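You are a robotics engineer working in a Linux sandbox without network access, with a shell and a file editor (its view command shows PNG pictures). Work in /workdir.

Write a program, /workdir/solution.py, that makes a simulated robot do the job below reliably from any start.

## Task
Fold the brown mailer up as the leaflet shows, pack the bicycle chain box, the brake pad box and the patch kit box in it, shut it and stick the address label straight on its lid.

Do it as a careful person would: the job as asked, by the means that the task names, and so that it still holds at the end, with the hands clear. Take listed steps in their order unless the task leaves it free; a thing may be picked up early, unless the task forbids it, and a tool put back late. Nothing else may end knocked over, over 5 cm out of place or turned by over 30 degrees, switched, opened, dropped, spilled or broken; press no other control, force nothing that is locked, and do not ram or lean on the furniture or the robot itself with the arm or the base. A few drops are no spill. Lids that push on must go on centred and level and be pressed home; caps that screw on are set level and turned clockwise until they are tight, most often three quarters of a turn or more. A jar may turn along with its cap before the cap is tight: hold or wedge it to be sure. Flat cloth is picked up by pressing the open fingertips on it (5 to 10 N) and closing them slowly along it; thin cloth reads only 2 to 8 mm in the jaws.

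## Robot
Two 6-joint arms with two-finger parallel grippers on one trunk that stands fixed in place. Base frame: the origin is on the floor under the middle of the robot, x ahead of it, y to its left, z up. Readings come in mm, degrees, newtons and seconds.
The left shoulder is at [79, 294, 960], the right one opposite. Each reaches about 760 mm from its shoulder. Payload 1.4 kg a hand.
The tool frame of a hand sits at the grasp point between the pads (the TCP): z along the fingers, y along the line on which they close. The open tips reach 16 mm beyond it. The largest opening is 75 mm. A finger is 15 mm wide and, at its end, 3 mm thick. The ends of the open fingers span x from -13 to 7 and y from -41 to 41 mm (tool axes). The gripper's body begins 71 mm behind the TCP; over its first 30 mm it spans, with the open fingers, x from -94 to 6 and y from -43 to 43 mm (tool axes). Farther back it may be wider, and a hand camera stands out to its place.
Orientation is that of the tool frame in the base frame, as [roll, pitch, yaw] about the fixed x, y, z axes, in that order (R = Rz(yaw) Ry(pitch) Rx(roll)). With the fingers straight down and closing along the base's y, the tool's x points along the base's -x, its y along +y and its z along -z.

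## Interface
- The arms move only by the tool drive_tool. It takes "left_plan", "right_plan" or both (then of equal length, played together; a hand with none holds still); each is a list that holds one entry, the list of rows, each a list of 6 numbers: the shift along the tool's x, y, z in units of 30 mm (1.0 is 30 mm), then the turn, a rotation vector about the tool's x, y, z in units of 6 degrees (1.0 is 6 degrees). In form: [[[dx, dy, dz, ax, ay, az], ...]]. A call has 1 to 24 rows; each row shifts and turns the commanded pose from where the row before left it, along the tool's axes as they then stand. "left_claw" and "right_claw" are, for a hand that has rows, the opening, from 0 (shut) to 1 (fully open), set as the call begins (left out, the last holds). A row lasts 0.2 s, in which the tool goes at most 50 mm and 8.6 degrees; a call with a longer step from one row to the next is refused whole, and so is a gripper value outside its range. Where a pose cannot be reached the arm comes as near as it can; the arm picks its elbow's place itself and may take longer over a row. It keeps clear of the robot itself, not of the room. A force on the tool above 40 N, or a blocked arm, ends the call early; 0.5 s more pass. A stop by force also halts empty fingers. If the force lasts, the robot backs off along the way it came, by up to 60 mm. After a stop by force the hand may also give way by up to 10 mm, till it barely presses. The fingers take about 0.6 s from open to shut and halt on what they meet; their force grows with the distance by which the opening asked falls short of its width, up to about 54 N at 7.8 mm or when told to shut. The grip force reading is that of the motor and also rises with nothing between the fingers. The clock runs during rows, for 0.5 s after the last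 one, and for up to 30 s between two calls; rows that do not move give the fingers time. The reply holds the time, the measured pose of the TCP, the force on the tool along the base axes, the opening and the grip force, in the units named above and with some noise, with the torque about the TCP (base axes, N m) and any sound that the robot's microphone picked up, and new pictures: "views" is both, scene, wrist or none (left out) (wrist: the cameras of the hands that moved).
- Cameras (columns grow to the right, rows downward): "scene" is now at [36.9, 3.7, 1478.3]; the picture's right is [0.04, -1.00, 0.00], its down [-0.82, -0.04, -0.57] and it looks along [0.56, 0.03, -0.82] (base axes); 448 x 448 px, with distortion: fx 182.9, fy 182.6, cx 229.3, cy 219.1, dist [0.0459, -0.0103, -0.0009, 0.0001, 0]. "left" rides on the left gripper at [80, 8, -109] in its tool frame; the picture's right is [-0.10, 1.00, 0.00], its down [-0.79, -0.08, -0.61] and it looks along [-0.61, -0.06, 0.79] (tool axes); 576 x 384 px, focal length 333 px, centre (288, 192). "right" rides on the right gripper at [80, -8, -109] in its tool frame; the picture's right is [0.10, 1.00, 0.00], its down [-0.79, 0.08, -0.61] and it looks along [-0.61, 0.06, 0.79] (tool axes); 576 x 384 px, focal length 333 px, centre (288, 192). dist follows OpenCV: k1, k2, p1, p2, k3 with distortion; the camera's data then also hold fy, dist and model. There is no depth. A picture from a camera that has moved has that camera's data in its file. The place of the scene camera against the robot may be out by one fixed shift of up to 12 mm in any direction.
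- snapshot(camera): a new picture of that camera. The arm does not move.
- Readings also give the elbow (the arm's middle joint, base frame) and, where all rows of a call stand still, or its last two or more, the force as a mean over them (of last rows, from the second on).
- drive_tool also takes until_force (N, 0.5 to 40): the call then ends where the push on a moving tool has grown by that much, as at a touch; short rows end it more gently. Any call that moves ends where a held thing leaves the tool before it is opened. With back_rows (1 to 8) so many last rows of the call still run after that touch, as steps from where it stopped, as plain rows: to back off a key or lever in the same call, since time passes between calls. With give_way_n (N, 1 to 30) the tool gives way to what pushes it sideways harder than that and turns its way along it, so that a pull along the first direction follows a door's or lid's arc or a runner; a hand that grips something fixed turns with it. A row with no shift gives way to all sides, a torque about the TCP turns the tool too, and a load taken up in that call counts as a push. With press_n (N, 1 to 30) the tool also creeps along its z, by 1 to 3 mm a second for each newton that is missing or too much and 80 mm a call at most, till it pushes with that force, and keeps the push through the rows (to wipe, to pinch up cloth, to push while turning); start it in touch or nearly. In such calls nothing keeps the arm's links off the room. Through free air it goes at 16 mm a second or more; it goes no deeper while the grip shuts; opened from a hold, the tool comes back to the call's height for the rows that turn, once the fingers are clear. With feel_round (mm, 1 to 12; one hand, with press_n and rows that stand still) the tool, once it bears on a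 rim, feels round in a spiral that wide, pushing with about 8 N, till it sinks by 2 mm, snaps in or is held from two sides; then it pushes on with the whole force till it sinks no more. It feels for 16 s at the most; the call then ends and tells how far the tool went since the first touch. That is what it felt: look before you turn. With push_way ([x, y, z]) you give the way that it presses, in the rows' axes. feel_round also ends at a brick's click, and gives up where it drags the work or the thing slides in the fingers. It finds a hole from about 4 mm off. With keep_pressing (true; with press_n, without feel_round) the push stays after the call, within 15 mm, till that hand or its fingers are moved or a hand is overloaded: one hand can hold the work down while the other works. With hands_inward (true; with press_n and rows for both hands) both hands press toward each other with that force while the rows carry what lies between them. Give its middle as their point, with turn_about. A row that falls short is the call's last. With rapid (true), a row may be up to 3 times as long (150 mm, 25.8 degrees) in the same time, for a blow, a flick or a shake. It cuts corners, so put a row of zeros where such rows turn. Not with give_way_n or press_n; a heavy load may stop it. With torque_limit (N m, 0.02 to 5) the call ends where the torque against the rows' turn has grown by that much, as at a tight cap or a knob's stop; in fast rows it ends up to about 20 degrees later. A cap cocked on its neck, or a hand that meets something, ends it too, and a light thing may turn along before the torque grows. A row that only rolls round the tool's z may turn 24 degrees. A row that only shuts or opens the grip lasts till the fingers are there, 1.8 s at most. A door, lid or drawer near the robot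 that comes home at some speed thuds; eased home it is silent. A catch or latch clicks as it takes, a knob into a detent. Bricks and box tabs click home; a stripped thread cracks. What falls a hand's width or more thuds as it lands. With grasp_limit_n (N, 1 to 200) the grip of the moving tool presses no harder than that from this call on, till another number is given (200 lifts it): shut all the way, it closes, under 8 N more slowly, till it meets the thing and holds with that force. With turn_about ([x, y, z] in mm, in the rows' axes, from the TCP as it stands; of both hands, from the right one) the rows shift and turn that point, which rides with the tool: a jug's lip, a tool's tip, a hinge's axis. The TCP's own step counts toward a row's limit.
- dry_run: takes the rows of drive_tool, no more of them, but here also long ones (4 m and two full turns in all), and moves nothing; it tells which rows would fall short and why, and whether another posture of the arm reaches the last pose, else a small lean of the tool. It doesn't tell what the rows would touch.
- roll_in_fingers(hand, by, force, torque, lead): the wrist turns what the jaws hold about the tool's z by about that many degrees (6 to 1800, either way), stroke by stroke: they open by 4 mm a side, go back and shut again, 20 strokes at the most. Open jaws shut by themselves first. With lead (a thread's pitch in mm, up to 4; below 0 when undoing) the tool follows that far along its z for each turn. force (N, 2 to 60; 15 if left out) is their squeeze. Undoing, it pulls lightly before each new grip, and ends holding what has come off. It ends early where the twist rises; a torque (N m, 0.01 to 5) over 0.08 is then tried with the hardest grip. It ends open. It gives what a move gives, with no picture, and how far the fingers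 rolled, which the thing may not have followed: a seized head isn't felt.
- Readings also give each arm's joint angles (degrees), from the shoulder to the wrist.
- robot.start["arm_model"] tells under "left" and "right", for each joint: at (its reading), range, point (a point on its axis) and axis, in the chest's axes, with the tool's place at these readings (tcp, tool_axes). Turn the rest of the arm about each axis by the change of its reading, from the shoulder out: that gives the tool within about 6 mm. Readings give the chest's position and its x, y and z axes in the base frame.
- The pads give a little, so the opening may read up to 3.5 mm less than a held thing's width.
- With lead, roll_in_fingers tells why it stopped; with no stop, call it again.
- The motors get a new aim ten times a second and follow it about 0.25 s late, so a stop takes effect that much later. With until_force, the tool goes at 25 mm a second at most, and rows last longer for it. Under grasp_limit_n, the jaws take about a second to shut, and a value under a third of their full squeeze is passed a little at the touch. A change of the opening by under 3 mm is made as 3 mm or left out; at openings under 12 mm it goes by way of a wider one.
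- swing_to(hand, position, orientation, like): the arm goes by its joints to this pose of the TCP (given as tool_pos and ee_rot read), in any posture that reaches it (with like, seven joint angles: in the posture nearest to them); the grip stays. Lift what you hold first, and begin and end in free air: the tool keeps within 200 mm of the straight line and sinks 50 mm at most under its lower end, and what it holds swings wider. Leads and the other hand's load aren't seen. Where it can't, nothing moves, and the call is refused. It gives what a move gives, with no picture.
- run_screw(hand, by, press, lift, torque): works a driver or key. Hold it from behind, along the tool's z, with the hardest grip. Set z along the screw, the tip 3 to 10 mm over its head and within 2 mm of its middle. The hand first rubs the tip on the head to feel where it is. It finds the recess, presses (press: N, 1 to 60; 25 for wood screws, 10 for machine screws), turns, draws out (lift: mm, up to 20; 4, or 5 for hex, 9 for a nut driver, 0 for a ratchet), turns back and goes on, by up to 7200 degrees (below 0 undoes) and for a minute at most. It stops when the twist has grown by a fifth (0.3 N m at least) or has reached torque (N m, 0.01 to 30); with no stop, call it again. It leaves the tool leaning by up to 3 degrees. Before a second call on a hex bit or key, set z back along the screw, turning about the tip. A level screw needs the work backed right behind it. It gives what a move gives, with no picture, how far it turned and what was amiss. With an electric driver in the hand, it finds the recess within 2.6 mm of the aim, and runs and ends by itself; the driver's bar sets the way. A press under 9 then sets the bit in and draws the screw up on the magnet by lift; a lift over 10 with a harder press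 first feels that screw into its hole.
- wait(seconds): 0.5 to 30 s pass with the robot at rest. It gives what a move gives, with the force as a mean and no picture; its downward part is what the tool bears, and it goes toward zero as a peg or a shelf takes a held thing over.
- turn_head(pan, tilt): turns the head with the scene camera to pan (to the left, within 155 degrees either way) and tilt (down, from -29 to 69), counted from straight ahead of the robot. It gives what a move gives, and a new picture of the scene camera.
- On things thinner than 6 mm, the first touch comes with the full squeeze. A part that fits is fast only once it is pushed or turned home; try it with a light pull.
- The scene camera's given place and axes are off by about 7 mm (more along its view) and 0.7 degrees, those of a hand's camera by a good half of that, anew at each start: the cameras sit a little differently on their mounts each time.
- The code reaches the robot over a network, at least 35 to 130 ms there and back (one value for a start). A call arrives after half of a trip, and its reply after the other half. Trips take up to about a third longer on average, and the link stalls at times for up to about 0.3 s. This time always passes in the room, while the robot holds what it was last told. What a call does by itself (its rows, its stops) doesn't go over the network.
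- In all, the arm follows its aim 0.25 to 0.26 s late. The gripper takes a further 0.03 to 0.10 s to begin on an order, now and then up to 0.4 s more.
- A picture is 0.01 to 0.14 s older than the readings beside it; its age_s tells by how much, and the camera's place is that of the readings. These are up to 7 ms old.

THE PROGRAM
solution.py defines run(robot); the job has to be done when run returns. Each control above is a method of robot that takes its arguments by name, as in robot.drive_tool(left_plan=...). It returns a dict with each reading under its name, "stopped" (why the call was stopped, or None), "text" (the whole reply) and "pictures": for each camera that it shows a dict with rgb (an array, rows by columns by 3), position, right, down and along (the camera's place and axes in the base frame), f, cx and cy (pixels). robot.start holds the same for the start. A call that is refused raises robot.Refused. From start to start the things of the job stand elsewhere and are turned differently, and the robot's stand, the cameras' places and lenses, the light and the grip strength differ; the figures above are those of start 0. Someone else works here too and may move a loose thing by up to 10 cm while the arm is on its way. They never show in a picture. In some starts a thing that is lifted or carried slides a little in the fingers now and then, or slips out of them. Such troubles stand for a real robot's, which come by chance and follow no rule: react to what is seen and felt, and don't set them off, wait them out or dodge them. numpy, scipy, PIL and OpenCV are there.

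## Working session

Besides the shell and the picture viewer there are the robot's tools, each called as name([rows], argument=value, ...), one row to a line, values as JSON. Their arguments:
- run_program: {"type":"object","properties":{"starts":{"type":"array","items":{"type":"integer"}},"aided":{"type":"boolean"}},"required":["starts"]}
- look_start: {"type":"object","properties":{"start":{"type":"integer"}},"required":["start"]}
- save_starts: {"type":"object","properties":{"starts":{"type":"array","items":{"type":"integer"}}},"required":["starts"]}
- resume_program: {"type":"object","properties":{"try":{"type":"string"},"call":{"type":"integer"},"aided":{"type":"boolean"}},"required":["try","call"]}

Start 0 reads:
time: 0.0
left_tool_pos: [347.5, 189.8, 964.5]
left_ee_rot: [179.6, 0.0, -179.9]
left_wrist_force: [-1.5, 0.2, -0.1]
left_ft_torque: [0.04, -0.02, 0.03]
left_width: 75.1
left_gripper_force: 0.1
left_joint angles: [18.5, 17.1, 0.0, 88.3, 74.7, 90.4, 18.6]
left_elbow: [153.1, 269.0, 1212.1]
right_tool_pos: [320.2, -91.4, 964.4]
right_ee_rot: [179.6, -0.2, -179.9]
right_wrist_force: [1.3, 0.3, -0.5]
right_ft_torque: [0.03, -0.02, 0.0]
right_width: 75.1
right_gripper_force: 0.0
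right_joint angles: [34.3, 21.4, 0.0, 82.6, 75.9, 89.6, 34.1]
right_elbow: [156.1, -233.9, 1206.1]
chest position: [0.1, -0.2, 959.9]
chest axes: [[1.0, 0.0, 0.0], [0.0, 1.0, 0.0], [0.0, 0.0, 1.0]]
head pan, tilt: [2.5, 55.6]
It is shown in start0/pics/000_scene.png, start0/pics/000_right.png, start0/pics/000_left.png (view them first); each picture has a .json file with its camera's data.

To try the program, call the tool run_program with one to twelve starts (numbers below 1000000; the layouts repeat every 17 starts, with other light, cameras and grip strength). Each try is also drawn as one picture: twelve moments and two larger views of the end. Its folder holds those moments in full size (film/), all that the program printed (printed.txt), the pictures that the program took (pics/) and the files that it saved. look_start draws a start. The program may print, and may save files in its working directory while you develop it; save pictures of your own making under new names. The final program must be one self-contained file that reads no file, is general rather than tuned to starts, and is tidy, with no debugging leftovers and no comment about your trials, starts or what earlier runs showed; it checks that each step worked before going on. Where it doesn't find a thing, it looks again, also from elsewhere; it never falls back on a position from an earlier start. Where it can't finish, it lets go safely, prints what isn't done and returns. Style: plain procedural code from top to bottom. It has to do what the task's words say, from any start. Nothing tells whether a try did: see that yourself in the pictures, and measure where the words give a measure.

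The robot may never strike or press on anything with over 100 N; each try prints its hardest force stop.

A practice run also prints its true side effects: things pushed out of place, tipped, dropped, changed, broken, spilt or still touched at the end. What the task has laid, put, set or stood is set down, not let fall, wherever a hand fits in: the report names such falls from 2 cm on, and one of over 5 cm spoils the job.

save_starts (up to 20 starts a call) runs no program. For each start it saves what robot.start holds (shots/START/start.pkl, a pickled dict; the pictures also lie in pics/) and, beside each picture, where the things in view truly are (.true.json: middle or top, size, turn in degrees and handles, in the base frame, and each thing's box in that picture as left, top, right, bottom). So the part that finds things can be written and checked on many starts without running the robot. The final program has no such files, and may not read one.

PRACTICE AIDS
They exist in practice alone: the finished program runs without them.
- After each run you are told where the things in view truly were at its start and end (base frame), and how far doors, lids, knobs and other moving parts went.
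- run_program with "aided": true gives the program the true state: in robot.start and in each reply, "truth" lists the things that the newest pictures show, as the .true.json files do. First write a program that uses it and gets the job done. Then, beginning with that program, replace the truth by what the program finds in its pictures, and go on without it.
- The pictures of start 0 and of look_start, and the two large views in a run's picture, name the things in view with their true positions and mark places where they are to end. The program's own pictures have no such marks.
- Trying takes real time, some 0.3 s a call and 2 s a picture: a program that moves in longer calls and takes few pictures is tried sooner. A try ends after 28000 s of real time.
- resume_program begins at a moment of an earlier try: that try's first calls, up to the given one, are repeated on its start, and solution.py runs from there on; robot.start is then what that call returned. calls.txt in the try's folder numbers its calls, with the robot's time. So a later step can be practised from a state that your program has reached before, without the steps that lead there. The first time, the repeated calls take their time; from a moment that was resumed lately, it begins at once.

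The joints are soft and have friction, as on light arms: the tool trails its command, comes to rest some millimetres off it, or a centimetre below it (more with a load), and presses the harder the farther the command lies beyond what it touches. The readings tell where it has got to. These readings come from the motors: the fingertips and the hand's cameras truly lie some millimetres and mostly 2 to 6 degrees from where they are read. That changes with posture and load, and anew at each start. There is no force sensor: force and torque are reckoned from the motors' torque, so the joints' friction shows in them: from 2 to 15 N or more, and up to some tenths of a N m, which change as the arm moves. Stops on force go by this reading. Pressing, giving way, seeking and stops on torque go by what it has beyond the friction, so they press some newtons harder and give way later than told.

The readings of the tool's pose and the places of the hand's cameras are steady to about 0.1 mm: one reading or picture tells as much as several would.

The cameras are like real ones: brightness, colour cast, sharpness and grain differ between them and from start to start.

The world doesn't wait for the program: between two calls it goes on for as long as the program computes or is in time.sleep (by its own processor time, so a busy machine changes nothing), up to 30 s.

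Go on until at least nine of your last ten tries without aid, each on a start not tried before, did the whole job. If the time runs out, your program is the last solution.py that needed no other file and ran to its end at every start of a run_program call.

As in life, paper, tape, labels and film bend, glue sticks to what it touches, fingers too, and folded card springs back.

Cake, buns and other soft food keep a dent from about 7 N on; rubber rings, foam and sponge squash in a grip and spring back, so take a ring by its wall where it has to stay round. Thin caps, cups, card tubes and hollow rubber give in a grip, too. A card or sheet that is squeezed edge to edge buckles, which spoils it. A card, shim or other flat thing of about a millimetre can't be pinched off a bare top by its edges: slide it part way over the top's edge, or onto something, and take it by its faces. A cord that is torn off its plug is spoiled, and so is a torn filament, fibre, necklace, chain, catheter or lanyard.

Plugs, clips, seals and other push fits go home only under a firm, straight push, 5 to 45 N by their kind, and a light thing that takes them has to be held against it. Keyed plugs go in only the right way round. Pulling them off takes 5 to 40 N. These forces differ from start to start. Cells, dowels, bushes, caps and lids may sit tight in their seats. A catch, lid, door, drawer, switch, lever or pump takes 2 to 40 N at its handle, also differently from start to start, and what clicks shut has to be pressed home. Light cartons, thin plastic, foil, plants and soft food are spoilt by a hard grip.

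```bash
cd /workdir; ls -laR . | head -50; cat start0/pics/*.json; nproc; python3 -V
```

```text
.:
total 16
drwxr-xr-x  4 agent agent 4096 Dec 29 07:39 .
drwxr-xr-x 22 root  root  4096 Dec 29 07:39 ..
drwxr-xr-x  2 agent agent 4096 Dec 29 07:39 pics
drwxr-xr-x  3 agent agent 4096 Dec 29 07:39 start0

./pics:
total 8
drwxr-xr-x 2 agent agent 4096 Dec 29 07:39 .
drwxr-xr-x 4 agent agent 4096 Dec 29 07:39 ..

./start0:
total 12
drwxr-xr-x 3 agent agent 4096 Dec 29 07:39 .
drwxr-xr-x 4 agent agent 4096 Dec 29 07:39 ..
drwxr-xr-x 2 agent agent 4096 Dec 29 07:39 pics

./start0/pics:
total 1028
drwxr-xr-x 2 agent agent   4096 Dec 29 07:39 .
drwxr-xr-x 3 agent agent   4096 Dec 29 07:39 ..
-rw-r--r-- 1 agent agent    197 Jan  1  1970 000_left.json
-rw-r--r-- 1 agent agent 347924 Jan  1  1970 000_left.png
-rw-r--r-- 1 agent agent    194 Jan  1  1970 000_right.json
-rw-r--r-- 1 agent agent 339655 Jan  1  1970 000_right.png
-rw-r--r-- 1 agent agent    269 Jan  1  1970 000_scene.json
-rw-r--r-- 1 agent agent 341618 Jan  1  1970 000_scene.png
{"position": [268.5, 197.2, 1074.3], "right": [0.0965, 0.9953, 0.0068], "down": [0.7874, -0.0806, 0.6113], "along": [0.6089, -0.0535, -0.7914], "f": 332.9, "cx": 288.0, "cy": 192.0, "age_s": 0.032}{"position": [239.6, -100.5, 1074.9], "right": [-0.0991, 0.995, 0.0068], "down": [0.79, 0.0746, 0.6086], "along": [0.6051, 0.0657, -0.7935], "f": 332.9, "cx": 288.0, "cy": 192.0, "age_s": 0.039}{"position": [36.9, 3.7, 1478.3], "right": [0.0443, -0.999, 0.0], "down": [-0.824, -0.0365, -0.5655], "along": [0.5649, 0.025, -0.8248], "f": 182.9, "cx": 229.3, "cy": 219.1, "fy": 182.6, "dist": [0.0459, -0.0103, -0.0009, 0.0001, 0], "model": "radial", "age_s": 0.016}2
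Python 3.13.15
```

View /workdir/start0/pics/000_scene.png

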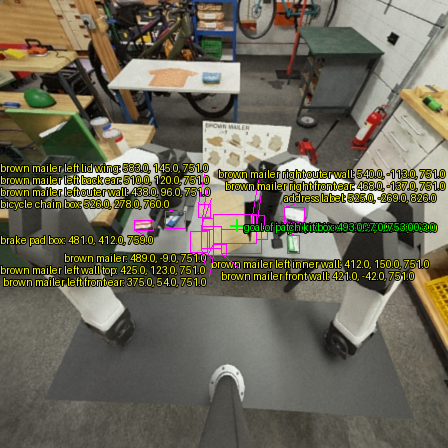

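View /workdir/start0/pics/000_right.png

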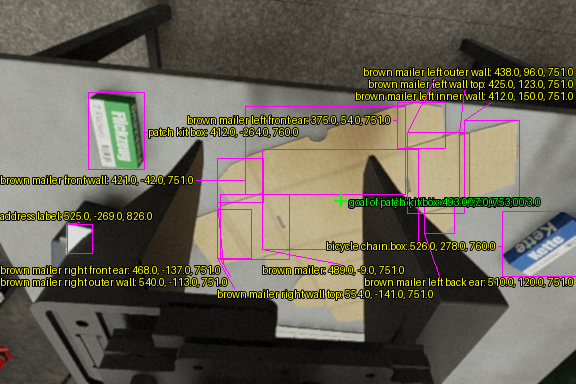

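View /workdir/start0/pics/000_left.png

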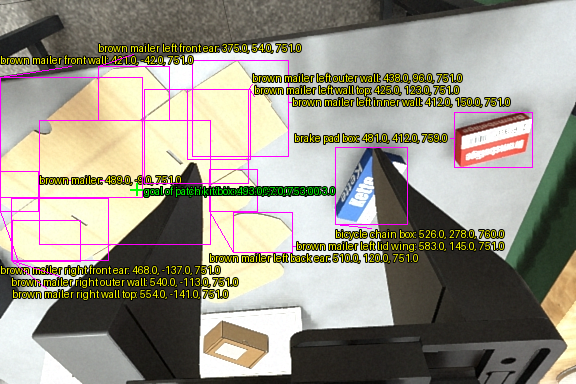

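save_starts(starts=[0,1,2,3,4,5,6,7,8,9,10,11,12,13,14,15,16])

```text
shots/0: start.pkl, pics/000_scene.true.json, pics/000_right.true.json, pics/000_left.true.json
shots/1: start.pkl, pics/000_scene.true.json, pics/000_right.true.json, pics/000_left.true.json
shots/2: start.pkl, pics/000_scene.true.json, pics/000_right.true.json, pics/000_left.true.json
shots/3: start.pkl, pics/000_scene.true.json, pics/000_right.true.json, pics/000_left.true.json
shots/4: start.pkl, pics/000_scene.true.json, pics/000_right.true.json, pics/000_left.true.json
shots/5: start.pkl, pics/000_scene.true.json, pics/000_right.true.json, pics/000_left.true.json
shots/6: start.pkl, pics/000_scene.true.json, pics/000_right.true.json, pics/000_left.true.json
shots/7: start.pkl, pics/000_scene.true.json, pics/000_right.true.json, pics/000_left.true.json
shots/8: start.pkl, pics/000_scene.true.json, pics/000_right.true.json, pics/000_left.true.json
shots/9: start.pkl, pics/000_scene.true.json, pics/000_right.true.json, pics/000_left.true.json
shots/10: start.pkl, pics/000_scene.true.json, pics/000_right.true.json, pics/000_left.true.json
shots/11: start.pkl, pics/000_scene.true.json, pics/000_right.true.json, pics/000_left.true.json
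shots/12: start.pkl, pics/000_scene.true.json, pics/000_right.true.json, pics/000_left.true.json
shots/13: start.pkl, pics/000_scene.true.json, pics/000_right.true.json, pics/000_left.true.json
shots/14: start.pkl, pics/000_scene.true.json, pics/000_right.true.json, pics/000_left.true.json
shots/15: start.pkl, pics/000_scene.true.json, pics/000_right.true.json, pics/000_left.true.json
shots/16: start.pkl, pics/000_scene.true.json, pics/000_right.true.json, pics/000_left.true.json
```

look_start(start=1)

```text
time: 0.0
left_tool_pos: [310.1, 123.3, 965.4]
left_ee_rot: [-179.8, 0.1, 179.8]
left_wrist_force: [-0.2, 0.6, 0.5]
left_ft_torque: [0.01, -0.03, 0.01]
left_width: 75.0
left_gripper_force: 0.1
left_joint angles: [31.0, 15.5, 0.0, 90.3, 74.1, 89.9, 30.8]
left_elbow: [138.0, 252.9, 1214.1]
right_tool_pos: [311.7, -121.8, 989.1]
right_ee_rot: [-179.8, 0.2, -179.9]
right_wrist_force: [0.0, 0.2, -0.8]
right_ft_torque: [-0.02, 0.01, -0.01]
right_width: 75.0
right_gripper_force: 0.0
right_joint angles: [31.2, 16.0, 0.0, 84.1, 79.7, 90.3, 31.1]
right_elbow: [139.2, -252.0, 1214.0]
chest position: [-0.0, 0.1, 960.1]
chest axes: [[1.0, 0.0, 0.0], [0.0, 1.0, 0.0], [0.0, 0.0, 1.0]]
head pan, tilt: [-5.1, 61.7]
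pictures: runs/002_start1/pics/000_scene.png, runs/002_start1/pics/000_right.png, runs/002_start1/pics/000_left.png
```

```bash
cd /workdir; ls shots/0 shots/0/pics; cat shots/0/pics/000_scene.true.json; echo; python3 -c "
import pickle
d=pickle.load(open('shots/0/start.pkl','rb'))
for k,v in d.items():
    if k=='pictures':
        for c,p in v.items(): print(c,{a:(b if a!='rgb' else b.shape) for a,b in p.items()})
    else: print(k,repr(v))
"
```

```text
shots/0:
pics
start.pkl

shots/0/pics:
000_left.json
000_left.png
000_left.true.json
000_right.json
000_right.png
000_right.true.json
000_scene.json
000_scene.png
000_scene.true.json
{"time_s": 0.0, "things": [{"name": "brown mailer", "centre": [489.0, -9.0, 751.0], "size": [176.0, 98.0, 3.0], "yaw": -64.0, "tilt": 0, "foot_top_z": [750.0, 753.0], "box": [213, 214, 256, 243]}, {"name": "bicycle chain box", "centre": [526.0, 278.0, 760.0], "size": [95.0, 45.0, 20.0], "yaw": 155.0, "tilt": 0, "foot_top_z": [750.0, 770.0], "box": [165, 211, 185, 228]}, {"name": "brown mailer inside", "top": [493.0, -7.0, 753.0], "size": [132.0, 71.0], "yaw": -64.0}, {"name": "brake pad box", "centre": [481.0, 412.0, 759.0], "size": [70.0, 42.0, 18.0], "yaw": -81.0, "tilt": 0, "foot_top_z": [750.0, 768.0], "box": [134, 220, 153, 230]}, {"name": "patch kit box", "centre": [412.0, -264.0, 760.0], "size": [75.0, 38.0, 20.0], "yaw": -2.0, "tilt": 0, "foot_top_z": [750.0, 770.0], "box": [287, 235, 299, 253]}, {"name": "address label", "centre": [525.0, -269.0, 826.0], "size": [85.0, 60.0, 0.0], "yaw": -106.0, "tilt": 0, "foot_top_z": [825.0, 826.0], "box": [284, 207, 304, 222]}, {"name": "brown mailer left inner wall", "centre": [412.0, 150.0, 751.0], "handles": [[403.0, 168.0, 751.0]], "moves": "turns", "axis": [0.9, 0.44, 0.0], "pivot": [423.0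, 126.0, 751.0], "now": -0.0, "shut_open": [90.0, 0.0], "box": [190, 231, 207, 252]}, {"name": "brown mailer left wall top", "centre": [425.0, 123.0, 751.0], "moves": "turns", "axis": [0.9, 0.44, 0.0], "pivot": [426.0, 120.0, 751.0], "now": -0.0, "shut_open": [90.0, 0.0], "box": [201, 230, 209, 248]}, {"name": "brown mailer front wall", "centre": [421.0, -42.0, 751.0], "moves": "turns", "axis": [-0.44, 0.9, 0.0], "pivot": [445.0, -30.0, 751.0], "now": 0.0, "shut_open": [90.0, 0.0], "box": [221, 229, 261, 253]}, {"name": "brown mailer left outer wall", "centre": [438.0, 96.0, 751.0], "moves": "turns", "axis": [0.9, 0.44, 0.0], "pivot": [450.0, 71.0, 751.0], "now": -0.0, "shut_open": [90.0, 0.0], "box": [201, 226, 221, 248]}, {"name": "brown mailer left front ear", "centre": [375.0, 54.0, 751.0], "handles": [[372.0, 70.0, 751.0]], "moves": "turns", "axis": [0.9, 0.44, 0.0], "pivot": [382.0, 34.0, 751.0], "now": -0.0, "shut_open": [90.0, 0.0], "box": [213, 244, 226, 255]}, {"name": "brown mailer right front ear", "centre": [468.0, -137.0, 751.0], "handles": [[479.0, -150.0, 751.0]], "moves": "turns", "axis": [-0.9, -0.44, 0.0], "pivot": [457.0, -119.0, 751.0], "now": -0.0, "shut_open": [90.0, 0.0], "box": [256, 227, 267, 239]}, {"name": "brown mailer left back ear", "centre": [510.0, 120.0, 751.0], "handles": [[500.0, 132.0, 751.0]], "moves": "turns", "axis": [0.9, 0.44, 0.0], "pivot": [521.0, 101.0, 751.0], "now": 0.0, "shut_open": [90.0, 0.0], "box": [202, 218, 213, 229]}, {"name": "brown mailer right outer wall", "centre": [540.0, -113.0, 751.0], "moves": "turns", "axis": [-0.9, -0.44, 0.0], "pivot": [528.0, -88.0, 751.0], "now": -0.0, "shut_open": [90.0, 0.0], "box": [252, 215, 264, 229]}, {"name": "brown mailer right wall top", "centre": [554.0, -141.0, 751.0], "moves":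 "turns", "axis": [-0.9, -0.44, 0.0], "pivot": [552.0, -137.0, 751.0], "now": -0.0, "shut_open": [90.0, 0.0]}, {"name": "brown mailer left lid wing", "centre": [583.0, 145.0, 751.0], "handles": [[584.0, 166.0, 751.0]], "moves": "turns", "axis": [0.9, 0.44, 0.0], "pivot": [590.0, 126.0, 751.0], "now": 0.0, "shut_open": [90.0, 0.0], "box": [198, 204, 210, 217]}]}
stopped None
text 'time: 0.0\nleft_tool_pos: [347.5, 189.8, 964.5]\nleft_ee_rot: [179.6, 0.0, -179.9]\nleft_wrist_force: [-1.5, 0.2, -0.1]\nleft_ft_torque: [0.04, -0.02, 0.03]\nleft_width: 75.1\nleft_gripper_force: 0.1\nleft_joint angles: [18.5, 17.1, 0.0, 88.3, 74.7, 90.4, 18.6]\nleft_elbow: [153.1, 269.0, 1212.1]\nright_tool_pos: [320.2, -91.4, 964.4]\nright_ee_rot: [179.6, -0.2, -179.9]\nright_wrist_force: [1.3, 0.3, -0.5]\nright_ft_torque: [0.03, -0.02, 0.0]\nright_width: 75.1\nright_gripper_force: 0.0\nright_joint angles: [34.3, 21.4, 0.0, 82.6, 75.9, 89.6, 34.1]\nright_elbow: [156.1, -233.9, 1206.1]\nchest position: [0.1, -0.2, 959.9]\nchest axes: [[1.0, 0.0, 0.0], [0.0, 1.0, 0.0], [0.0, 0.0, 1.0]]\nhead pan, tilt: [2.5, 55.6]'
time 0.0
left_tool_pos [347.5, 189.8, 964.5]
left_ee_rot [179.6, 0.0, -179.9]
left_wrist_force [-1.5, 0.2, -0.1]
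left_ft_torque [0.04, -0.02, 0.03]
left_width 75.1
left_gripper_force 0.1
left_joint angles [18.5, 17.1, 0.0, 88.3, 74.7, 90.4, 18.6]
left_elbow [153.1, 269.0, 1212.1]
right_tool_pos [320.2, -91.4, 964.4]
right_ee_rot [179.6, -0.2, -179.9]
right_wrist_force [1.3, 0.3, -0.5]
right_ft_torque [0.03, -0.02, 0.0]
right_width 75.1
right_gripper_force 0.0
right_joint angles [34.3, 21.4, 0.0, 82.6, 75.9, 89.6, 34.1]
right_elbow [156.1, -233.9, 1206.1]
chest position [0.1, -0.2, 959.9]
chest axes [[1.0, 0.0, 0.0], [0.0, 1.0, 0.0], [0.0, 0.0, 1.0]]
head pan, tilt [2.5, 55.6]
scene {'position': array([  36.9,    3.7, 1478.3]), 'right': array([ 0.0443, -0.999 ,  0.    ]), 'down': array([-0.824 , -0.0365, -0.5655]), 'along': array([ 0.5649,  0.025 , -0.8248]), 'f': 182.9, 'cx': 229.3, 'cy': 219.1, 'fy': 182.6, 'dist': array([ 0.0459, -0.0103, -0.0009,  0.0001,  0.    ]), 'model': 'radial', 'age_s': 0.016, 'rgb': (448, 448, 3)}
right {'position': array([ 239.6, -100.5, 1074.9]), 'right': array([-0.0991,  0.995 ,  0.0068]), 'down': array([0.79  , 0.0746, 0.6086]), 'along': array([ 0.6051,  0.0657, -0.7935]), 'f': 332.9, 'cx': 288.0, 'cy': 192.0, 'age_s': 0.039, 'rgb': (384, 576, 3)}
left {'position': array([ 268.5,  197.2, 1074.3]), 'right': array([0.0965, 0.9953, 0.0068]), 'down': array([ 0.7874, -0.0806,  0.6113]), 'along': array([ 0.6089, -0.0535, -0.7914]), 'f': 332.9, 'cx': 288.0, 'cy': 192.0, 'age_s': 0.032, 'rgb': (384, 576, 3)}
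arm_model {'left': {'at': [18.54, 17.12, 0.0, 88.3, 74.68, 90.39, 18.62], 'range': [[-148.0, 173.0], [-88.0, 118.0], [0.0, 0.0], [2.0, 175.0], [-88.0, 88.0], [2.0, 178.0], [-118.0, 118.0]], 'point': [[60.0, 300.0, -40.9], [79.0, 293.6, 0.0], [79.0, 293.6, 0.0], [152.6, 268.9, 252.3], [391.7, 188.7, 245.0], [429.0, 176.2, 170.9], [391.6, 189.0, 135.7]], 'axis': [[0.0, 0.0, -1.0], [0.318, 0.9481, 0.0], [0.0, 0.0, 0.0], [0.318, 0.9481, 0.0], [0.318, 0.9481, 0.0], [0.9481, -0.318, -0.0019], [-0.0004, -0.007, 1.0]], 'slides': [False, False, False, False, False, False, False], 'tcp': [347.6, 189.9, 4.7], 'tool_axes': [[-1.0, -0.0013, -0.0004], [-0.0013, 1.0, 0.007], [0.0004, 0.007, -1.0]]}, 'right': {'at': [34.25, 21.45, 0.0, 82.59, 75.95, 89.57, 34.13], 'range': [[-148.0, 173.0], [-88.0, 118.0], [0.0, 0.0], [2.0, 175.0], [-88.0, 88.0], [2.0, 178.0], [-118.0, 118.0]], 'point': [[60.0, -300.0, -40.9], [76.5, -288.7, 0.0], [76.5, -288.7, 0.0], [156.3, -234.4, 245.7], [364.8, -92.4, 244.5], [397.5, -70.2, 170.5], [364.7, -92.2, 135.2]], 'axis': [[0.0, 0.0, 1.0], [-0.5628, 0.8266, 0.0], [0.0, 0.0, 0.0], [-0.5628, 0.8266, 0.0], [-0.5628, 0.8266, 0.0], [-0.8266, -0.5628, -0.0003], [-0.004, 0.0064, -1.0]], 'slides': [False, False, False, False, False, False, False], 'tcp': [320.2, -91.5, 4.4], 'tool_axes': [[-1.0, -0.0021, 0.004], [-0.002, 1.0, 0.0065], [-0.004, 0.0064, -1.0]]}}
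```

View /workdir/runs/002_start1/pics/000_scene.png

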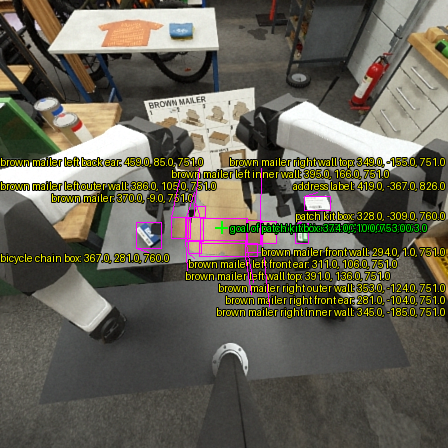

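```bash
cd /workdir; mkdir -p tmp; cat > tmp/sheet.py <<'E'
import pickle,cv2,numpy as np
ims=[]
for s in range(17):
    d=pickle.load(open(f'shots/{s}/start.pkl','rb'))
    im=d['pictures']['scene']['rgb'][70:310,90:370]
    im=cv2.resize(im,None,fx=1.5,fy=1.5,interpolation=cv2.INTER_CUBIC)
    cv2.putText(im,str(s),(5,25),0,0.8,(255,255,0),2)
    ims.append(im)
while len(ims)%3: ims.append(ims[0]*0)
rows=[np.hstack(ims[i:i+3]) for i in range(0,len(ims),3)]
cv2.imwrite('tmp/s1.png',np.vstack(rows[:3])[...,::-1])
cv2.imwrite('tmp/s2.png',np.vstack(rows[3:])[...,::-1])
E
python3 tmp/sheet.py; python3 - <<'E'
import json
for s in range(17):
    T={}
    for c in ['scene','left','right']:
        for t in json.load(open(f'/workdir/shots/{s}/pics/000_{c}.true.json'))['things']: T[t['name']]=t
    print(s)
    for n,t in T.items():
        if 'size' in t: print('   ',n,t.get('centre',t.get('top')),t['size'],t['yaw'],t.get('foot_top_z'))
E
```

```text
0
    brown mailer [489.0, -9.0, 751.0] [176.0, 98.0, 3.0] -64.0 [750.0, 753.0]
    bicycle chain box [526.0, 278.0, 760.0] [95.0, 45.0, 20.0] 155.0 [750.0, 770.0]
    brown mailer inside [493.0, -7.0, 753.0] [132.0, 71.0] -64.0 None
    brake pad box [481.0, 412.0, 759.0] [70.0, 42.0, 18.0] -81.0 [750.0, 768.0]
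    patch kit box [412.0, -264.0, 760.0] [75.0, 38.0, 20.0] -2.0 [750.0, 770.0]
    address label [525.0, -269.0, 826.0] [85.0, 60.0, 0.0] -106.0 [825.0, 826.0]
1
    brown mailer [370.0, -9.0, 751.0] [176.0, 98.0, 3.0] -98.0 [750.0, 753.0]
    bicycle chain box [367.0, 281.0, 760.0] [95.0, 45.0, 20.0] -141.0 [750.0, 770.0]
    brown mailer inside [374.0, -10.0, 753.0] [132.0, 71.0] -98.0 None
    brake pad box [512.0, 241.0, 759.0] [70.0, 42.0, 18.0] -166.0 [750.0, 768.0]
    patch kit box [328.0, -309.0, 760.0] [75.0, 38.0, 20.0] 170.0 [750.0, 770.0]
    address label [419.0, -367.0, 826.0] [85.0, 60.0, 0.0] -91.0 [825.0, 826.0]
2
    brown mailer [465.0, -18.0, 751.0] [176.0, 98.0, 3.0] -94.0 [750.0, 753.0]
    bicycle chain box [426.0, 272.0, 760.0] [95.0, 45.0, 20.0] 103.0 [750.0, 770.0]
    brown mailer inside [469.0, -19.0, 753.0] [132.0, 71.0] -94.0 None
    patch kit box [453.0, -437.0, 760.0] [75.0, 38.0, 20.0] 0.0 [750.0, 770.0]
    address label [599.0, -314.0, 826.0] [85.0, 60.0, 0.0] -80.0 [825.0, 826.0]
3
    brown mailer [450.0, 140.0, 751.0] [176.0, 98.0, 3.0] -102.0 [750.0, 753.0]
    bicycle chain box [445.0, 431.0, 760.0] [95.0, 45.0, 20.0] 139.0 [750.0, 770.0]
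    brown mailer inside [454.0, 139.0, 753.0] [132.0, 71.0] -102.0 None
    brake pad box [559.0, 384.0, 759.0] [70.0, 42.0, 18.0] -171.0 [750.0, 768.0]
    patch kit box [432.0, -236.0, 760.0] [75.0, 38.0, 20.0] 15.0 [750.0, 770.0]
    address label [669.0, -158.0, 826.0] [85.0, 60.0, 0.0] -82.0 [825.0, 826.0]
4
    brown mailer [482.0, -6.0, 751.0] [176.0, 98.0, 3.0] -100.0 [750.0, 753.0]
    bicycle chain box [457.0, 357.0, 760.0] [95.0, 45.0, 20.0] -156.0 [750.0, 770.0]
    brown mailer inside [486.0, -6.0, 753.0] [132.0, 71.0] -100.0 None
    brake pad box [651.0, 264.0, 759.0] [70.0, 42.0, 18.0] 140.0 [750.0, 768.0]
    patch kit box [435.0, -379.0, 760.0] [75.0, 38.0, 20.0] -4.0 [750.0, 770.0]
    address label [579.0, -228.0, 826.0] [85.0, 60.0, 0.0] -112.0 [825.0, 826.0]
5
    brown mailer [442.0, 130.0, 751.0] [176.0, 98.0, 3.0] -99.0 [750.0, 753.0]
    bicycle chain box [641.0, 286.0, 760.0] [95.0, 45.0, 20.0] 112.0 [750.0, 770.0]
    brown mailer inside [446.0, 129.0, 753.0] [132.0, 71.0] -99.0 None
    brake pad box [359.0, 370.0, 759.0] [70.0, 42.0, 18.0] -67.0 [750.0, 768.0]
    patch kit box [485.0, -286.0, 760.0] [75.0, 38.0, 20.0] -64.0 [750.0, 770.0]
    address label [558.0, -169.0, 826.0] [85.0, 60.0, 0.0] -76.0 [825.0, 826.0]
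6
    brown mailer [541.0, 146.0, 751.0] [176.0, 98.0, 3.0] 138.0 [750.0, 753.0]
    bicycle chain box [530.0, 422.0, 760.0] [95.0, 45.0, 20.0] -112.0 [750.0, 770.0]
    brown mailer inside [538.0, 143.0, 753.0] [132.0, 71.0] 138.0 None
    brake pad box [626.0, 315.0, 759.0] [70.0, 42.0, 18.0] -103.0 [750.0, 768.0]
    patch kit box [444.0, -169.0, 760.0] [75.0, 38.0, 20.0] -140.0 [750.0, 770.0]
    address label [648.0, -226.0, 826.0] [85.0, 60.0, 0.0] -87.0 [825.0, 826.0]
7
    brown mailer [444.0, -48.0, 751.0] [176.0, 98.0, 3.0] -53.0 [750.0, 753.0]
    bicycle chain box [360.0, 280.0, 760.0] [95.0, 45.0, 20.0] -56.0 [750.0, 770.0]
    brown mailer inside [447.0, -46.0, 753.0] [132.0, 71.0] -53.0 None
    brake pad box [469.0, 208.0, 759.0] [70.0, 42.0, 18.0] -97.0 [750.0, 768.0]
    patch kit box [326.0, -269.0, 760.0] [75.0, 38.0, 20.0] -115.0 [750.0, 770.0]
    address label [441.0, -313.0, 826.0] [85.0, 60.0, 0.0] -92.0 [825.0, 826.0]
    label feeder [494.0, -315.0, 787.0] [120.0, 118.0, 75.0] -92.0 [750.0, 825.0]
8
    brown mailer [466.0, 161.0, 751.0] [176.0, 98.0, 3.0] -124.0 [750.0, 753.0]
    bicycle chain box [405.0, 350.0, 760.0] [95.0, 45.0, 20.0] 107.0 [750.0, 770.0]
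    brown mailer inside [469.0, 158.0, 753.0] [132.0, 71.0] -124.0 None
    brake pad box [566.0, 394.0, 759.0] [70.0, 42.0, 18.0] 160.0 [750.0, 768.0]
    patch kit box [435.0, -244.0, 760.0] [75.0, 38.0, 20.0] 12.0 [750.0, 770.0]
    address label [553.0, -142.0, 826.0] [85.0, 60.0, 0.0] -93.0 [825.0, 826.0]
    label feeder [606.0, -145.0, 787.0] [120.0, 118.0, 75.0] -93.0 [750.0, 825.0]
9
    brown mailer [490.0, 159.0, 751.0] [176.0, 98.0, 3.0] -114.0 [750.0, 753.0]
    bicycle chain box [536.0, 423.0, 760.0] [95.0, 45.0, 20.0] 92.0 [750.0, 770.0]
    brown mailer inside [494.0, 157.0, 753.0] [132.0, 71.0] -114.0 None
    brake pad box [377.0, 361.0, 759.0] [70.0, 42.0, 18.0] -174.0 [750.0, 768.0]
    patch kit box [438.0, -170.0, 760.0] [75.0, 38.0, 20.0] -178.0 [750.0, 770.0]
    address label [536.0, -156.0, 826.0] [85.0, 60.0, 0.0] -124.0 [825.0, 826.0]
10
    brown mailer [461.0, 36.0, 751.0] [176.0, 98.0, 3.0] -112.0 [750.0, 753.0]
    bicycle chain box [598.0, 227.0, 760.0] [95.0, 45.0, 20.0] -74.0 [750.0, 770.0]
    brown mailer inside [465.0, 34.0, 753.0] [132.0, 71.0] -112.0 None
    brake pad box [435.0, 343.0, 759.0] [70.0, 42.0, 18.0] 155.0 [750.0, 768.0]
    patch kit box [403.0, -285.0, 760.0] [75.0, 38.0, 20.0] 75.0 [750.0, 770.0]
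    address label [525.0, -355.0, 826.0] [85.0, 60.0, 0.0] -92.0 [825.0, 826.0]
11
    brown mailer [390.0, 61.0, 751.0] [176.0, 98.0, 3.0] -80.0 [750.0, 753.0]
    bicycle chain box [605.0, 243.0, 760.0] [95.0, 45.0, 20.0] 168.0 [750.0, 770.0]
    brown mailer inside [394.0, 62.0, 753.0] [132.0, 71.0] -80.0 None
    brake pad box [434.0, 372.0, 759.0] [70.0, 42.0, 18.0] 129.0 [750.0, 768.0]
    patch kit box [333.0, -180.0, 760.0] [75.0, 38.0, 20.0] 99.0 [750.0, 770.0]
    address label [600.0, -177.0, 826.0] [85.0, 60.0, 0.0] -57.0 [825.0, 826.0]
12
    brown mailer [404.0, 88.0, 751.0] [176.0, 98.0, 3.0] -74.0 [750.0, 753.0]
    bicycle chain box [394.0, 456.0, 760.0] [95.0, 45.0, 20.0] -21.0 [750.0, 770.0]
    brown mailer inside [408.0, 89.0, 753.0] [132.0, 71.0] -74.0 None
    brake pad box [646.0, 288.0, 759.0] [70.0, 42.0, 18.0] -110.0 [750.0, 768.0]
    patch kit box [405.0, -228.0, 760.0] [75.0, 38.0, 20.0] 27.0 [750.0, 770.0]
    address label [615.0, -127.0, 826.0] [85.0, 60.0, 0.0] -114.0 [825.0, 826.0]
13
    brown mailer [439.0, 161.0, 751.0] [176.0, 98.0, 3.0] -124.0 [750.0, 753.0]
    bicycle chain box [384.0, 372.0, 760.0] [95.0, 45.0, 20.0] -35.0 [750.0, 770.0]
    brown mailer inside [443.0, 159.0, 753.0] [132.0, 71.0] -124.0 None
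    brake pad box [538.0, 500.0, 759.0] [70.0, 42.0, 18.0] 80.0 [750.0, 768.0]
    patch kit box [389.0, -115.0, 760.0] [75.0, 38.0, 20.0] 11.0 [750.0, 770.0]
    address label [532.0, -206.0, 826.0] [85.0, 60.0, 0.0] -56.0 [825.0, 826.0]
14
    brown mailer [391.0, 9.0, 751.0] [176.0, 98.0, 3.0] -75.0 [750.0, 753.0]
    bicycle chain box [347.0, 275.0, 760.0] [95.0, 45.0, 20.0] 164.0 [750.0, 770.0]
    brown mailer inside [395.0, 10.0, 753.0] [132.0, 71.0] -75.0 None
    brake pad box [479.0, 351.0, 759.0] [70.0, 42.0, 18.0] 74.0 [750.0, 768.0]
    patch kit box [298.0, -409.0, 760.0] [75.0, 38.0, 20.0] -71.0 [750.0, 770.0]
    address label [509.0, -216.0, 826.0] [85.0, 60.0, 0.0] -91.0 [825.0, 826.0]
15
    brown mailer [424.0, 14.0, 751.0] [176.0, 98.0, 3.0] -76.0 [750.0, 753.0]
    bicycle chain box [395.0, 282.0, 760.0] [95.0, 45.0, 20.0] -135.0 [750.0, 770.0]
    brown mailer inside [428.0, 15.0, 753.0] [132.0, 71.0] -76.0 None
    brake pad box [511.0, 257.0, 759.0] [70.0, 42.0, 18.0] -126.0 [750.0, 768.0]
    patch kit box [389.0, -343.0, 760.0] [75.0, 38.0, 20.0] 155.0 [750.0, 770.0]
    address label [590.0, -299.0, 826.0] [85.0, 60.0, 0.0] -68.0 [825.0, 826.0]
16
    brown mailer [437.0, 65.0, 751.0] [176.0, 98.0, 3.0] -80.0 [750.0, 753.0]
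    bicycle chain box [420.0, 349.0, 760.0] [95.0, 45.0, 20.0] 0.0 [750.0, 770.0]
    brown mailer inside [441.0, 66.0, 753.0] [132.0, 71.0] -80.0 None
    brake pad box [551.0, 368.0, 759.0] [70.0, 42.0, 18.0] -85.0 [750.0, 768.0]
    patch kit box [367.0, -165.0, 760.0] [75.0, 38.0, 20.0] -62.0 [750.0, 770.0]
    address label [537.0, -157.0, 826.0] [85.0, 60.0, 0.0] -111.0 [825.0, 826.0]
    label feeder [586.0, -176.0, 787.0] [120.0, 118.0, 75.0] -111.0 [750.0, 825.0]
```

View /workdir/tmp/s1.png

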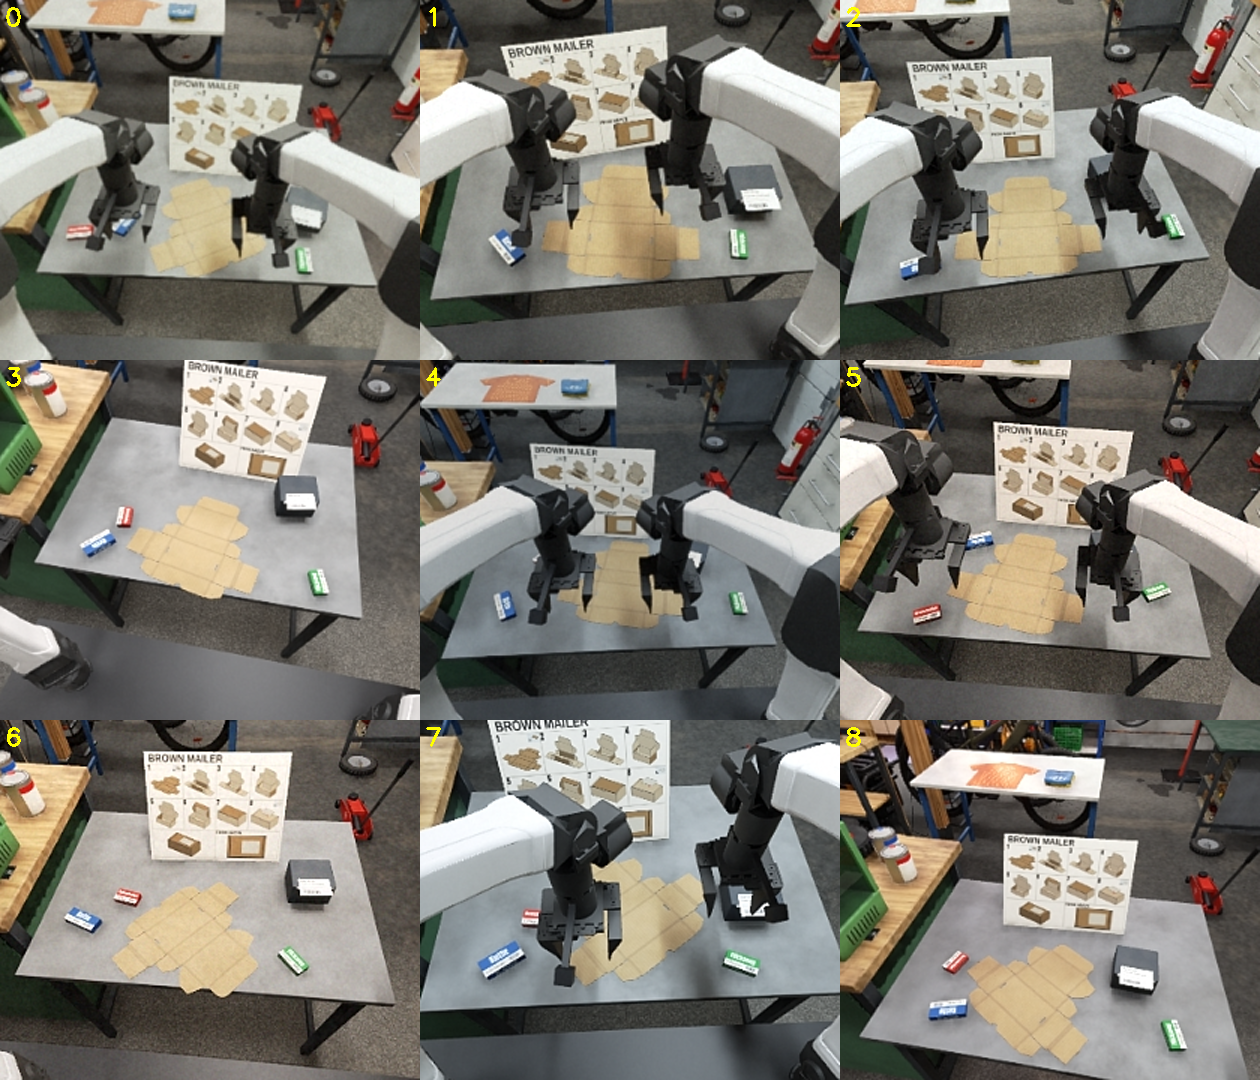

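View /workdir/tmp/s2.png

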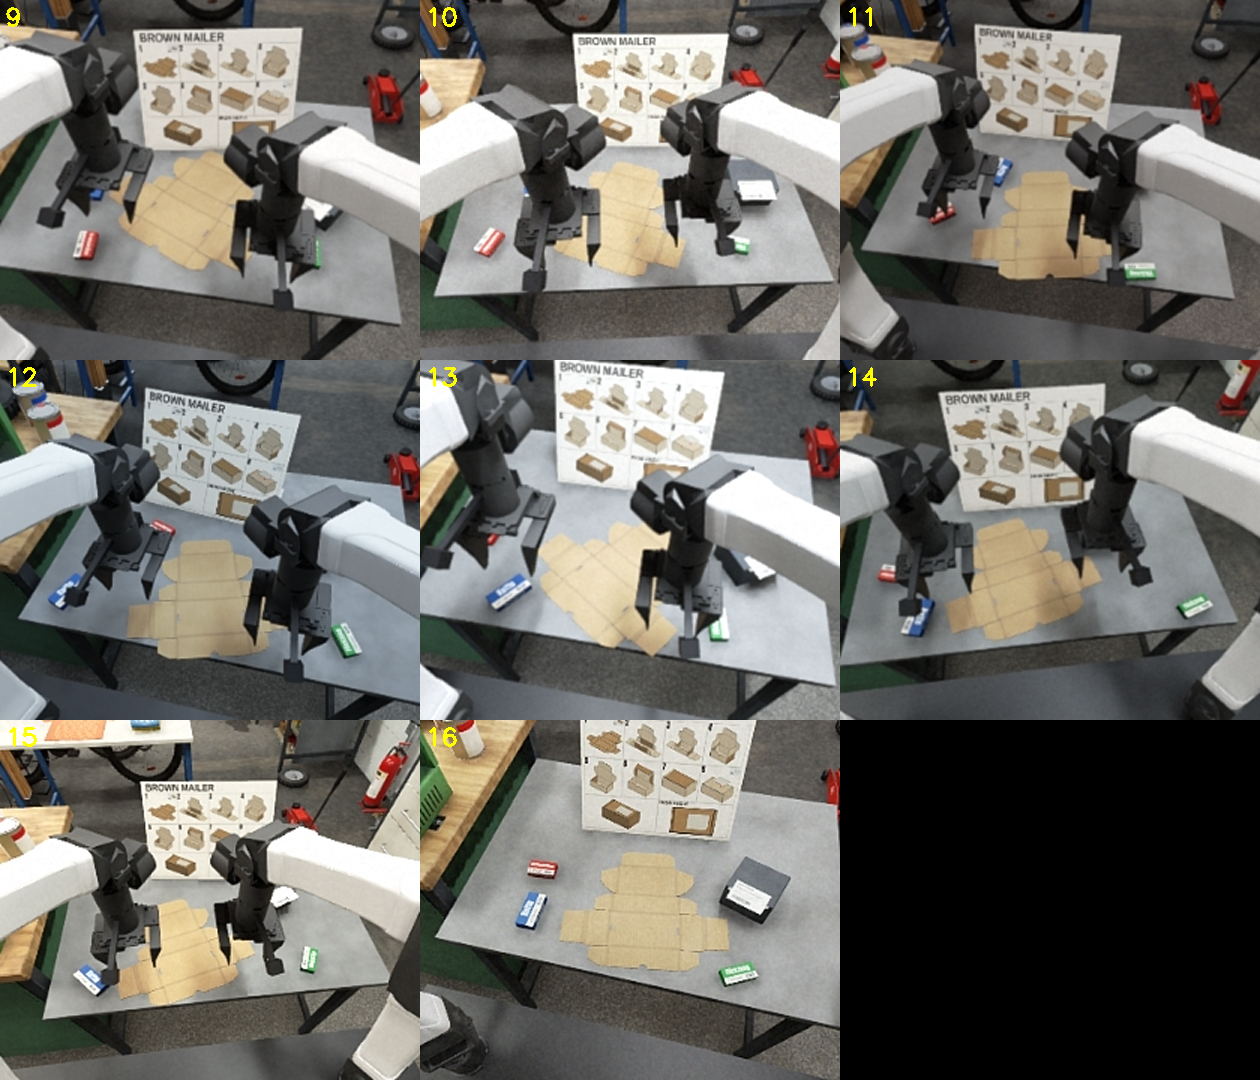

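```bash
cd /workdir; python3 - <<'E'
import json,numpy as np,pickle
acc={}
for s in range(17):
    T={}
    for c in ['scene','left','right']:
        for t in json.load(open(f'/workdir/shots/{s}/pics/000_{c}.true.json'))['things']: T[t['name']]=t
    m=T['brown mailer']; a=np.radians(m['yaw']); c=np.array(m['centre'])
    R=np.array([[np.cos(a),-np.sin(a),0],[np.sin(a),np.cos(a),0],[0,0,1]])
    for n,t in T.items():
        if 'pivot' in t:
            e=acc.setdefault(n,dict(c=[],p=[],h=[],a=[],so=t['shut_open']))
            e['c'].append(R.T@(np.array(t['centre'])-c)); e['p'].append(R.T@(np.array(t['pivot'])-c)); e['a'].append(R.T@np.array(t['axis']))
            if 'handles' in t: e['h'].append(R.T@(np.array(t['handles'][0])-c))
        elif 'mailer' not in n and s==16: print(t)
    d=pickle.load(open(f'shots/{s}/start.pkl','rb'))
    print(s,d['left_tool_pos'],d['left_ee_rot'],d['right_tool_pos'],d['right_ee_rot'],d['head pan, tilt'],d['chest position'])
np.set_printoptions(precision=1,suppress=True)
for n,e in sorted(acc.items()):
    print(n,len(e['c']),'c',np.mean(e['c'],0),'piv',np.mean(e['p'],0),'ax',np.mean(e['a'],0),'h',np.mean(e['h'],0) if e['h'] else None,e['so'])
E
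```

```text
0 [347.5, 189.8, 964.5] [179.6, 0.0, -179.9] [320.2, -91.4, 964.4] [179.6, -0.2, -179.9] [2.5, 55.6] [0.1, -0.2, 959.9]
1 [310.1, 123.3, 965.4] [-179.8, 0.1, 179.8] [311.7, -121.8, 989.1] [-179.8, 0.2, -179.9] [-5.1, 61.7] [-0.0, 0.1, 960.1]
2 [315.1, 108.7, 986.3] [-179.6, 0.0, 179.9] [339.6, -204.9, 964.5] [179.5, 0.5, 179.9] [-7.2, 56.0] [-0.1, 0.2, 960.0]
3 [219.2, 509.6, 965.0] [179.1, 0.0, -179.8] [292.8, -410.6, 960.9] [-179.3, -0.4, 179.9] [10.4, 62.9] [-0.1, 0.0, 959.8]
4 [314.9, 109.5, 986.4] [-179.7, -0.1, 179.8] [315.3, -108.7, 964.8] [179.7, -0.1, -179.9] [-2.2, 56.3] [0.1, 0.0, 960.0]
5 [312.7, 242.5, 1019.4] [179.8, 0.2, 180.0] [321.5, -90.5, 964.6] [-179.8, 0.1, -179.8] [4.5, 56.9] [0.1, -0.1, 959.9]
6 [227.7, 504.0, 1027.2] [179.0, 0.0, -179.9] [289.3, -420.1, 961.9] [-179.3, -0.1, 179.9] [5.5, 57.0] [0.1, -0.0, 959.9]
7 [266.3, 63.4, 965.1] [179.8, 0.1, 179.9] [342.0, -196.3, 964.5] [179.7, -0.3, -179.9] [-2.5, 61.8] [-0.1, 0.1, 959.9]
8 [214.4, 505.0, 1021.5] [178.9, -0.1, -179.8] [294.4, -410.0, 962.6] [-179.2, -0.2, 179.8] [9.7, 48.6] [-0.1, 0.1, 960.0]
9 [322.5, 227.7, 1006.4] [179.7, -0.4, 180.0] [269.2, -48.4, 964.6] [-179.9, 0.1, -179.9] [8.2, 57.4] [0.0, -0.1, 960.0]
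10 [259.1, 86.8, 1002.0] [-180.0, 0.2, 179.8] [306.5, -135.2, 964.8] [179.4, 0.4, -180.0] [-2.1, 57.7] [0.0, 0.1, 959.9]
11 [325.7, 221.8, 964.5] [-179.4, -0.1, 180.0] [267.9, -53.1, 964.3] [-179.7, 0.0, -179.8] [8.1, 58.9] [-0.1, -0.0, 960.0]
12 [318.9, 228.0, 964.8] [180.0, -1.1, 180.0] [268.3, -52.6, 964.6] [-179.9, 0.1, -179.8] [12.5, 56.7] [0.2, 0.1, 959.9]
13 [297.4, 259.9, 1025.6] [-179.8, 0.1, 180.0] [271.8, -8.2, 964.3] [179.9, -0.4, -179.8] [10.4, 58.7] [-0.0, 0.2, 960.0]
14 [301.4, 145.3, 965.2] [179.8, 0.1, -180.0] [301.6, -142.9, 986.7] [179.9, -0.3, 180.0] [-5.7, 61.1] [-0.1, -0.1, 960.1]
15 [314.8, 113.5, 965.2] [179.8, 0.2, 179.9] [308.2, -125.5, 964.8] [179.9, -0.3, -179.8] [-5.7, 58.0] [-0.2, 0.1, 959.9]
{'name': 'bicycle chain box', 'centre': [420.0, 349.0, 760.0], 'size': [95.0, 45.0, 20.0], 'yaw': 0.0, 'tilt': 0, 'foot_top_z': [750.0, 770.0]}
{'name': 'brake pad box', 'centre': [551.0, 368.0, 759.0], 'size': [70.0, 42.0, 18.0], 'yaw': -85.0, 'tilt': 0, 'foot_top_z': [750.0, 768.0]}
{'name': 'patch kit box', 'centre': [367.0, -165.0, 760.0], 'size': [75.0, 38.0, 20.0], 'yaw': -62.0, 'tilt': 0, 'foot_top_z': [750.0, 770.0], 'box': [480, 104, 569, 169]}
{'name': 'address label', 'centre': [537.0, -157.0, 826.0], 'size': [85.0, 60.0, 0.0], 'yaw': -111.0, 'tilt': 0, 'foot_top_z': [825.0, 826.0], 'box': [483, 264, 540, 298]}
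{'name': 'paint shaker start button', 'centre': [433.0, 670.0, 910.0], 'handles': [[429.0, 670.0, 910.0]], 'moves': 'slides', 'axis': [1.0, 0.0, 0.0], 'now': -0.0, 'shut_open': [0.0, 3.0]}
{'name': 'shaker carriage', 'centre': [540.0, 740.0, 971.0], 'moves': 'slides', 'axis': [0.0, -1.0, 0.0], 'now': 0.0, 'shut_open': [-12.0, 12.0]}
{'name': 'label feeder', 'centre': [586.0, -176.0, 787.0], 'size': [120.0, 118.0, 75.0], 'yaw': -111.0, 'tilt': 0, 'foot_top_z': [750.0, 825.0], 'box': [456, 241, 528, 303]}
16 [230.5, 500.6, 963.6] [179.1, 0.0, -179.8] [286.7, -423.2, 962.7] [-179.2, -0.2, 180.0] [12.1, 62.6] [0.0, 0.1, 959.9]
brown mailer back wall 3 c [ 0.  76.7  0. ] piv [-0.1 49.4  0. ] ax [ 1. -0.  0.] h None [90.0, 0.0]
brown mailer front wall 14 c [ -0.  -76.1   0. ] piv [  0.1 -48.9   0. ] ax [-1.  0.  0.] h None [90.0, 0.0]
brown mailer left back ear 8 c [-106.1   75.2    0. ] piv [-84.9  77.3   0. ] ax [-0.  1.  0.] h [-121.8   71.4    0. ] [90.0, 0.0]
brown mailer left front ear 16 c [-106.3  -74.9    0. ] piv [-85.  -77.2   0. ] ax [0. 1. 0.] h [-121.9  -70.9    0. ] [90.0, 0.0]
brown mailer left inner wall 12 c [-176.7    0.3    0. ] piv [-150.1    0.2    0. ] ax [-0.  1.  0.] h [-196.     0.3    0. ] [90.0, 0.0]
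brown mailer left lid wing 1 c [-97.2 152.    0. ] piv [-77.1 150.    0. ] ax [-0.  1.  0.] h [-115.6  162.1    0. ] [90.0, 0.0]
brown mailer left outer wall 15 c [-115.9    0.4    0. ] piv [-88.4   0.2   0. ] ax [0. 1. 0.] h None [90.0, 0.0]
brown mailer left wall top 13 c [-146.9    0.2    0. ] piv [-143.1    0.3    0. ] ax [0. 1. 0.] h None [90.0, 0.0]
brown mailer right back ear 6 c [106.4  75.1   0. ] piv [85.  77.4  0. ] ax [-0. -1.  0.] h [122.   71.1   0. ] [90.0, 0.0]
brown mailer right front ear 14 c [105.9 -75.2   0. ] piv [ 84.9 -77.3   0. ] ax [-0. -1.  0.] h [121.9 -71.3   0. ] [90.0, 0.0]
brown mailer right inner wall 14 c [176.9   0.1   0. ] piv [150.    0.1   0. ] ax [-0. -1.  0.] h [196.4  -0.1   0. ] [90.0, 0.0]
brown mailer right lid wing 2 c [ 96.2 151.9   0. ] piv [ 76.7 150.1   0. ] ax [-0. -1.  0.] h [114.2 162.    0. ] [90.0, 0.0]
brown mailer right outer wall 14 c [116.    0.1   0. ] piv [88.4  0.1  0. ] ax [ 0. -1.  0.] h None [90.0, 0.0]
brown mailer right wall top 14 c [146.9   0.2   0. ] piv [143.4   0.1   0. ] ax [ 0. -1.  0.] h None [90.0, 0.0]
shaker hood 3 c [-258.2 -183.7  314. ] piv [-305.9 -135.3  391. ] ax [-0.4 -0.4  0. ] h [-219.4 -223.   229. ] [0.0, 100.0]
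```

```bash
cd /workdir; cat > solution.py <<'E'
import numpy as np, pickle, cv2
from scipy.spatial.transform import Rotation as Rot

def run(robot):
    print([m for m in dir(robot) if not m.startswith('_')])
    r = robot.turn_head(pan=10, tilt=45)
    print(r.get('truth'))
    def eul(R): return Rot.from_matrix(R).as_euler('xyz', degrees=True).tolist()
    R0 = np.diag([-1., 1, -1])
    for pos, tilt in [([520, 60, 1000], 35), ([640, 130, 960], 35), ([640, 0, 960], 35), ([620, 130, 880], 35), ([620, 0, 880], 35)]:
        R = Rot.from_euler('y', -tilt, degrees=True).as_matrix() @ R0
        try:
            r = robot.swing_to(hand='left', position=pos, orientation=eul(R))
            print(r['text'])
            r = robot.snapshot(camera='left')
        except robot.Refused as e:
            print('refused', e)
    for pos, tilt in [([400, 65, 950], -20), ([480, 65, 950], -20), ([380, 160, 860], -20),([480, 160, 860], -20),([580, 160, 860], -20)]:
        R = Rot.from_euler('y', -tilt, degrees=True).as_matrix() @ R0
        try:
            r = robot.swing_to(hand='left', position=pos, orientation=eul(R))
            print(r['left_tool_pos'], r['left_ee_rot'], r['left_joint angles'])
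            r = robot.snapshot(camera='left')
            print(r.get('truth'))
        except robot.Refused as e:
            print('refused', e)
E
```

```text
(no output)
```

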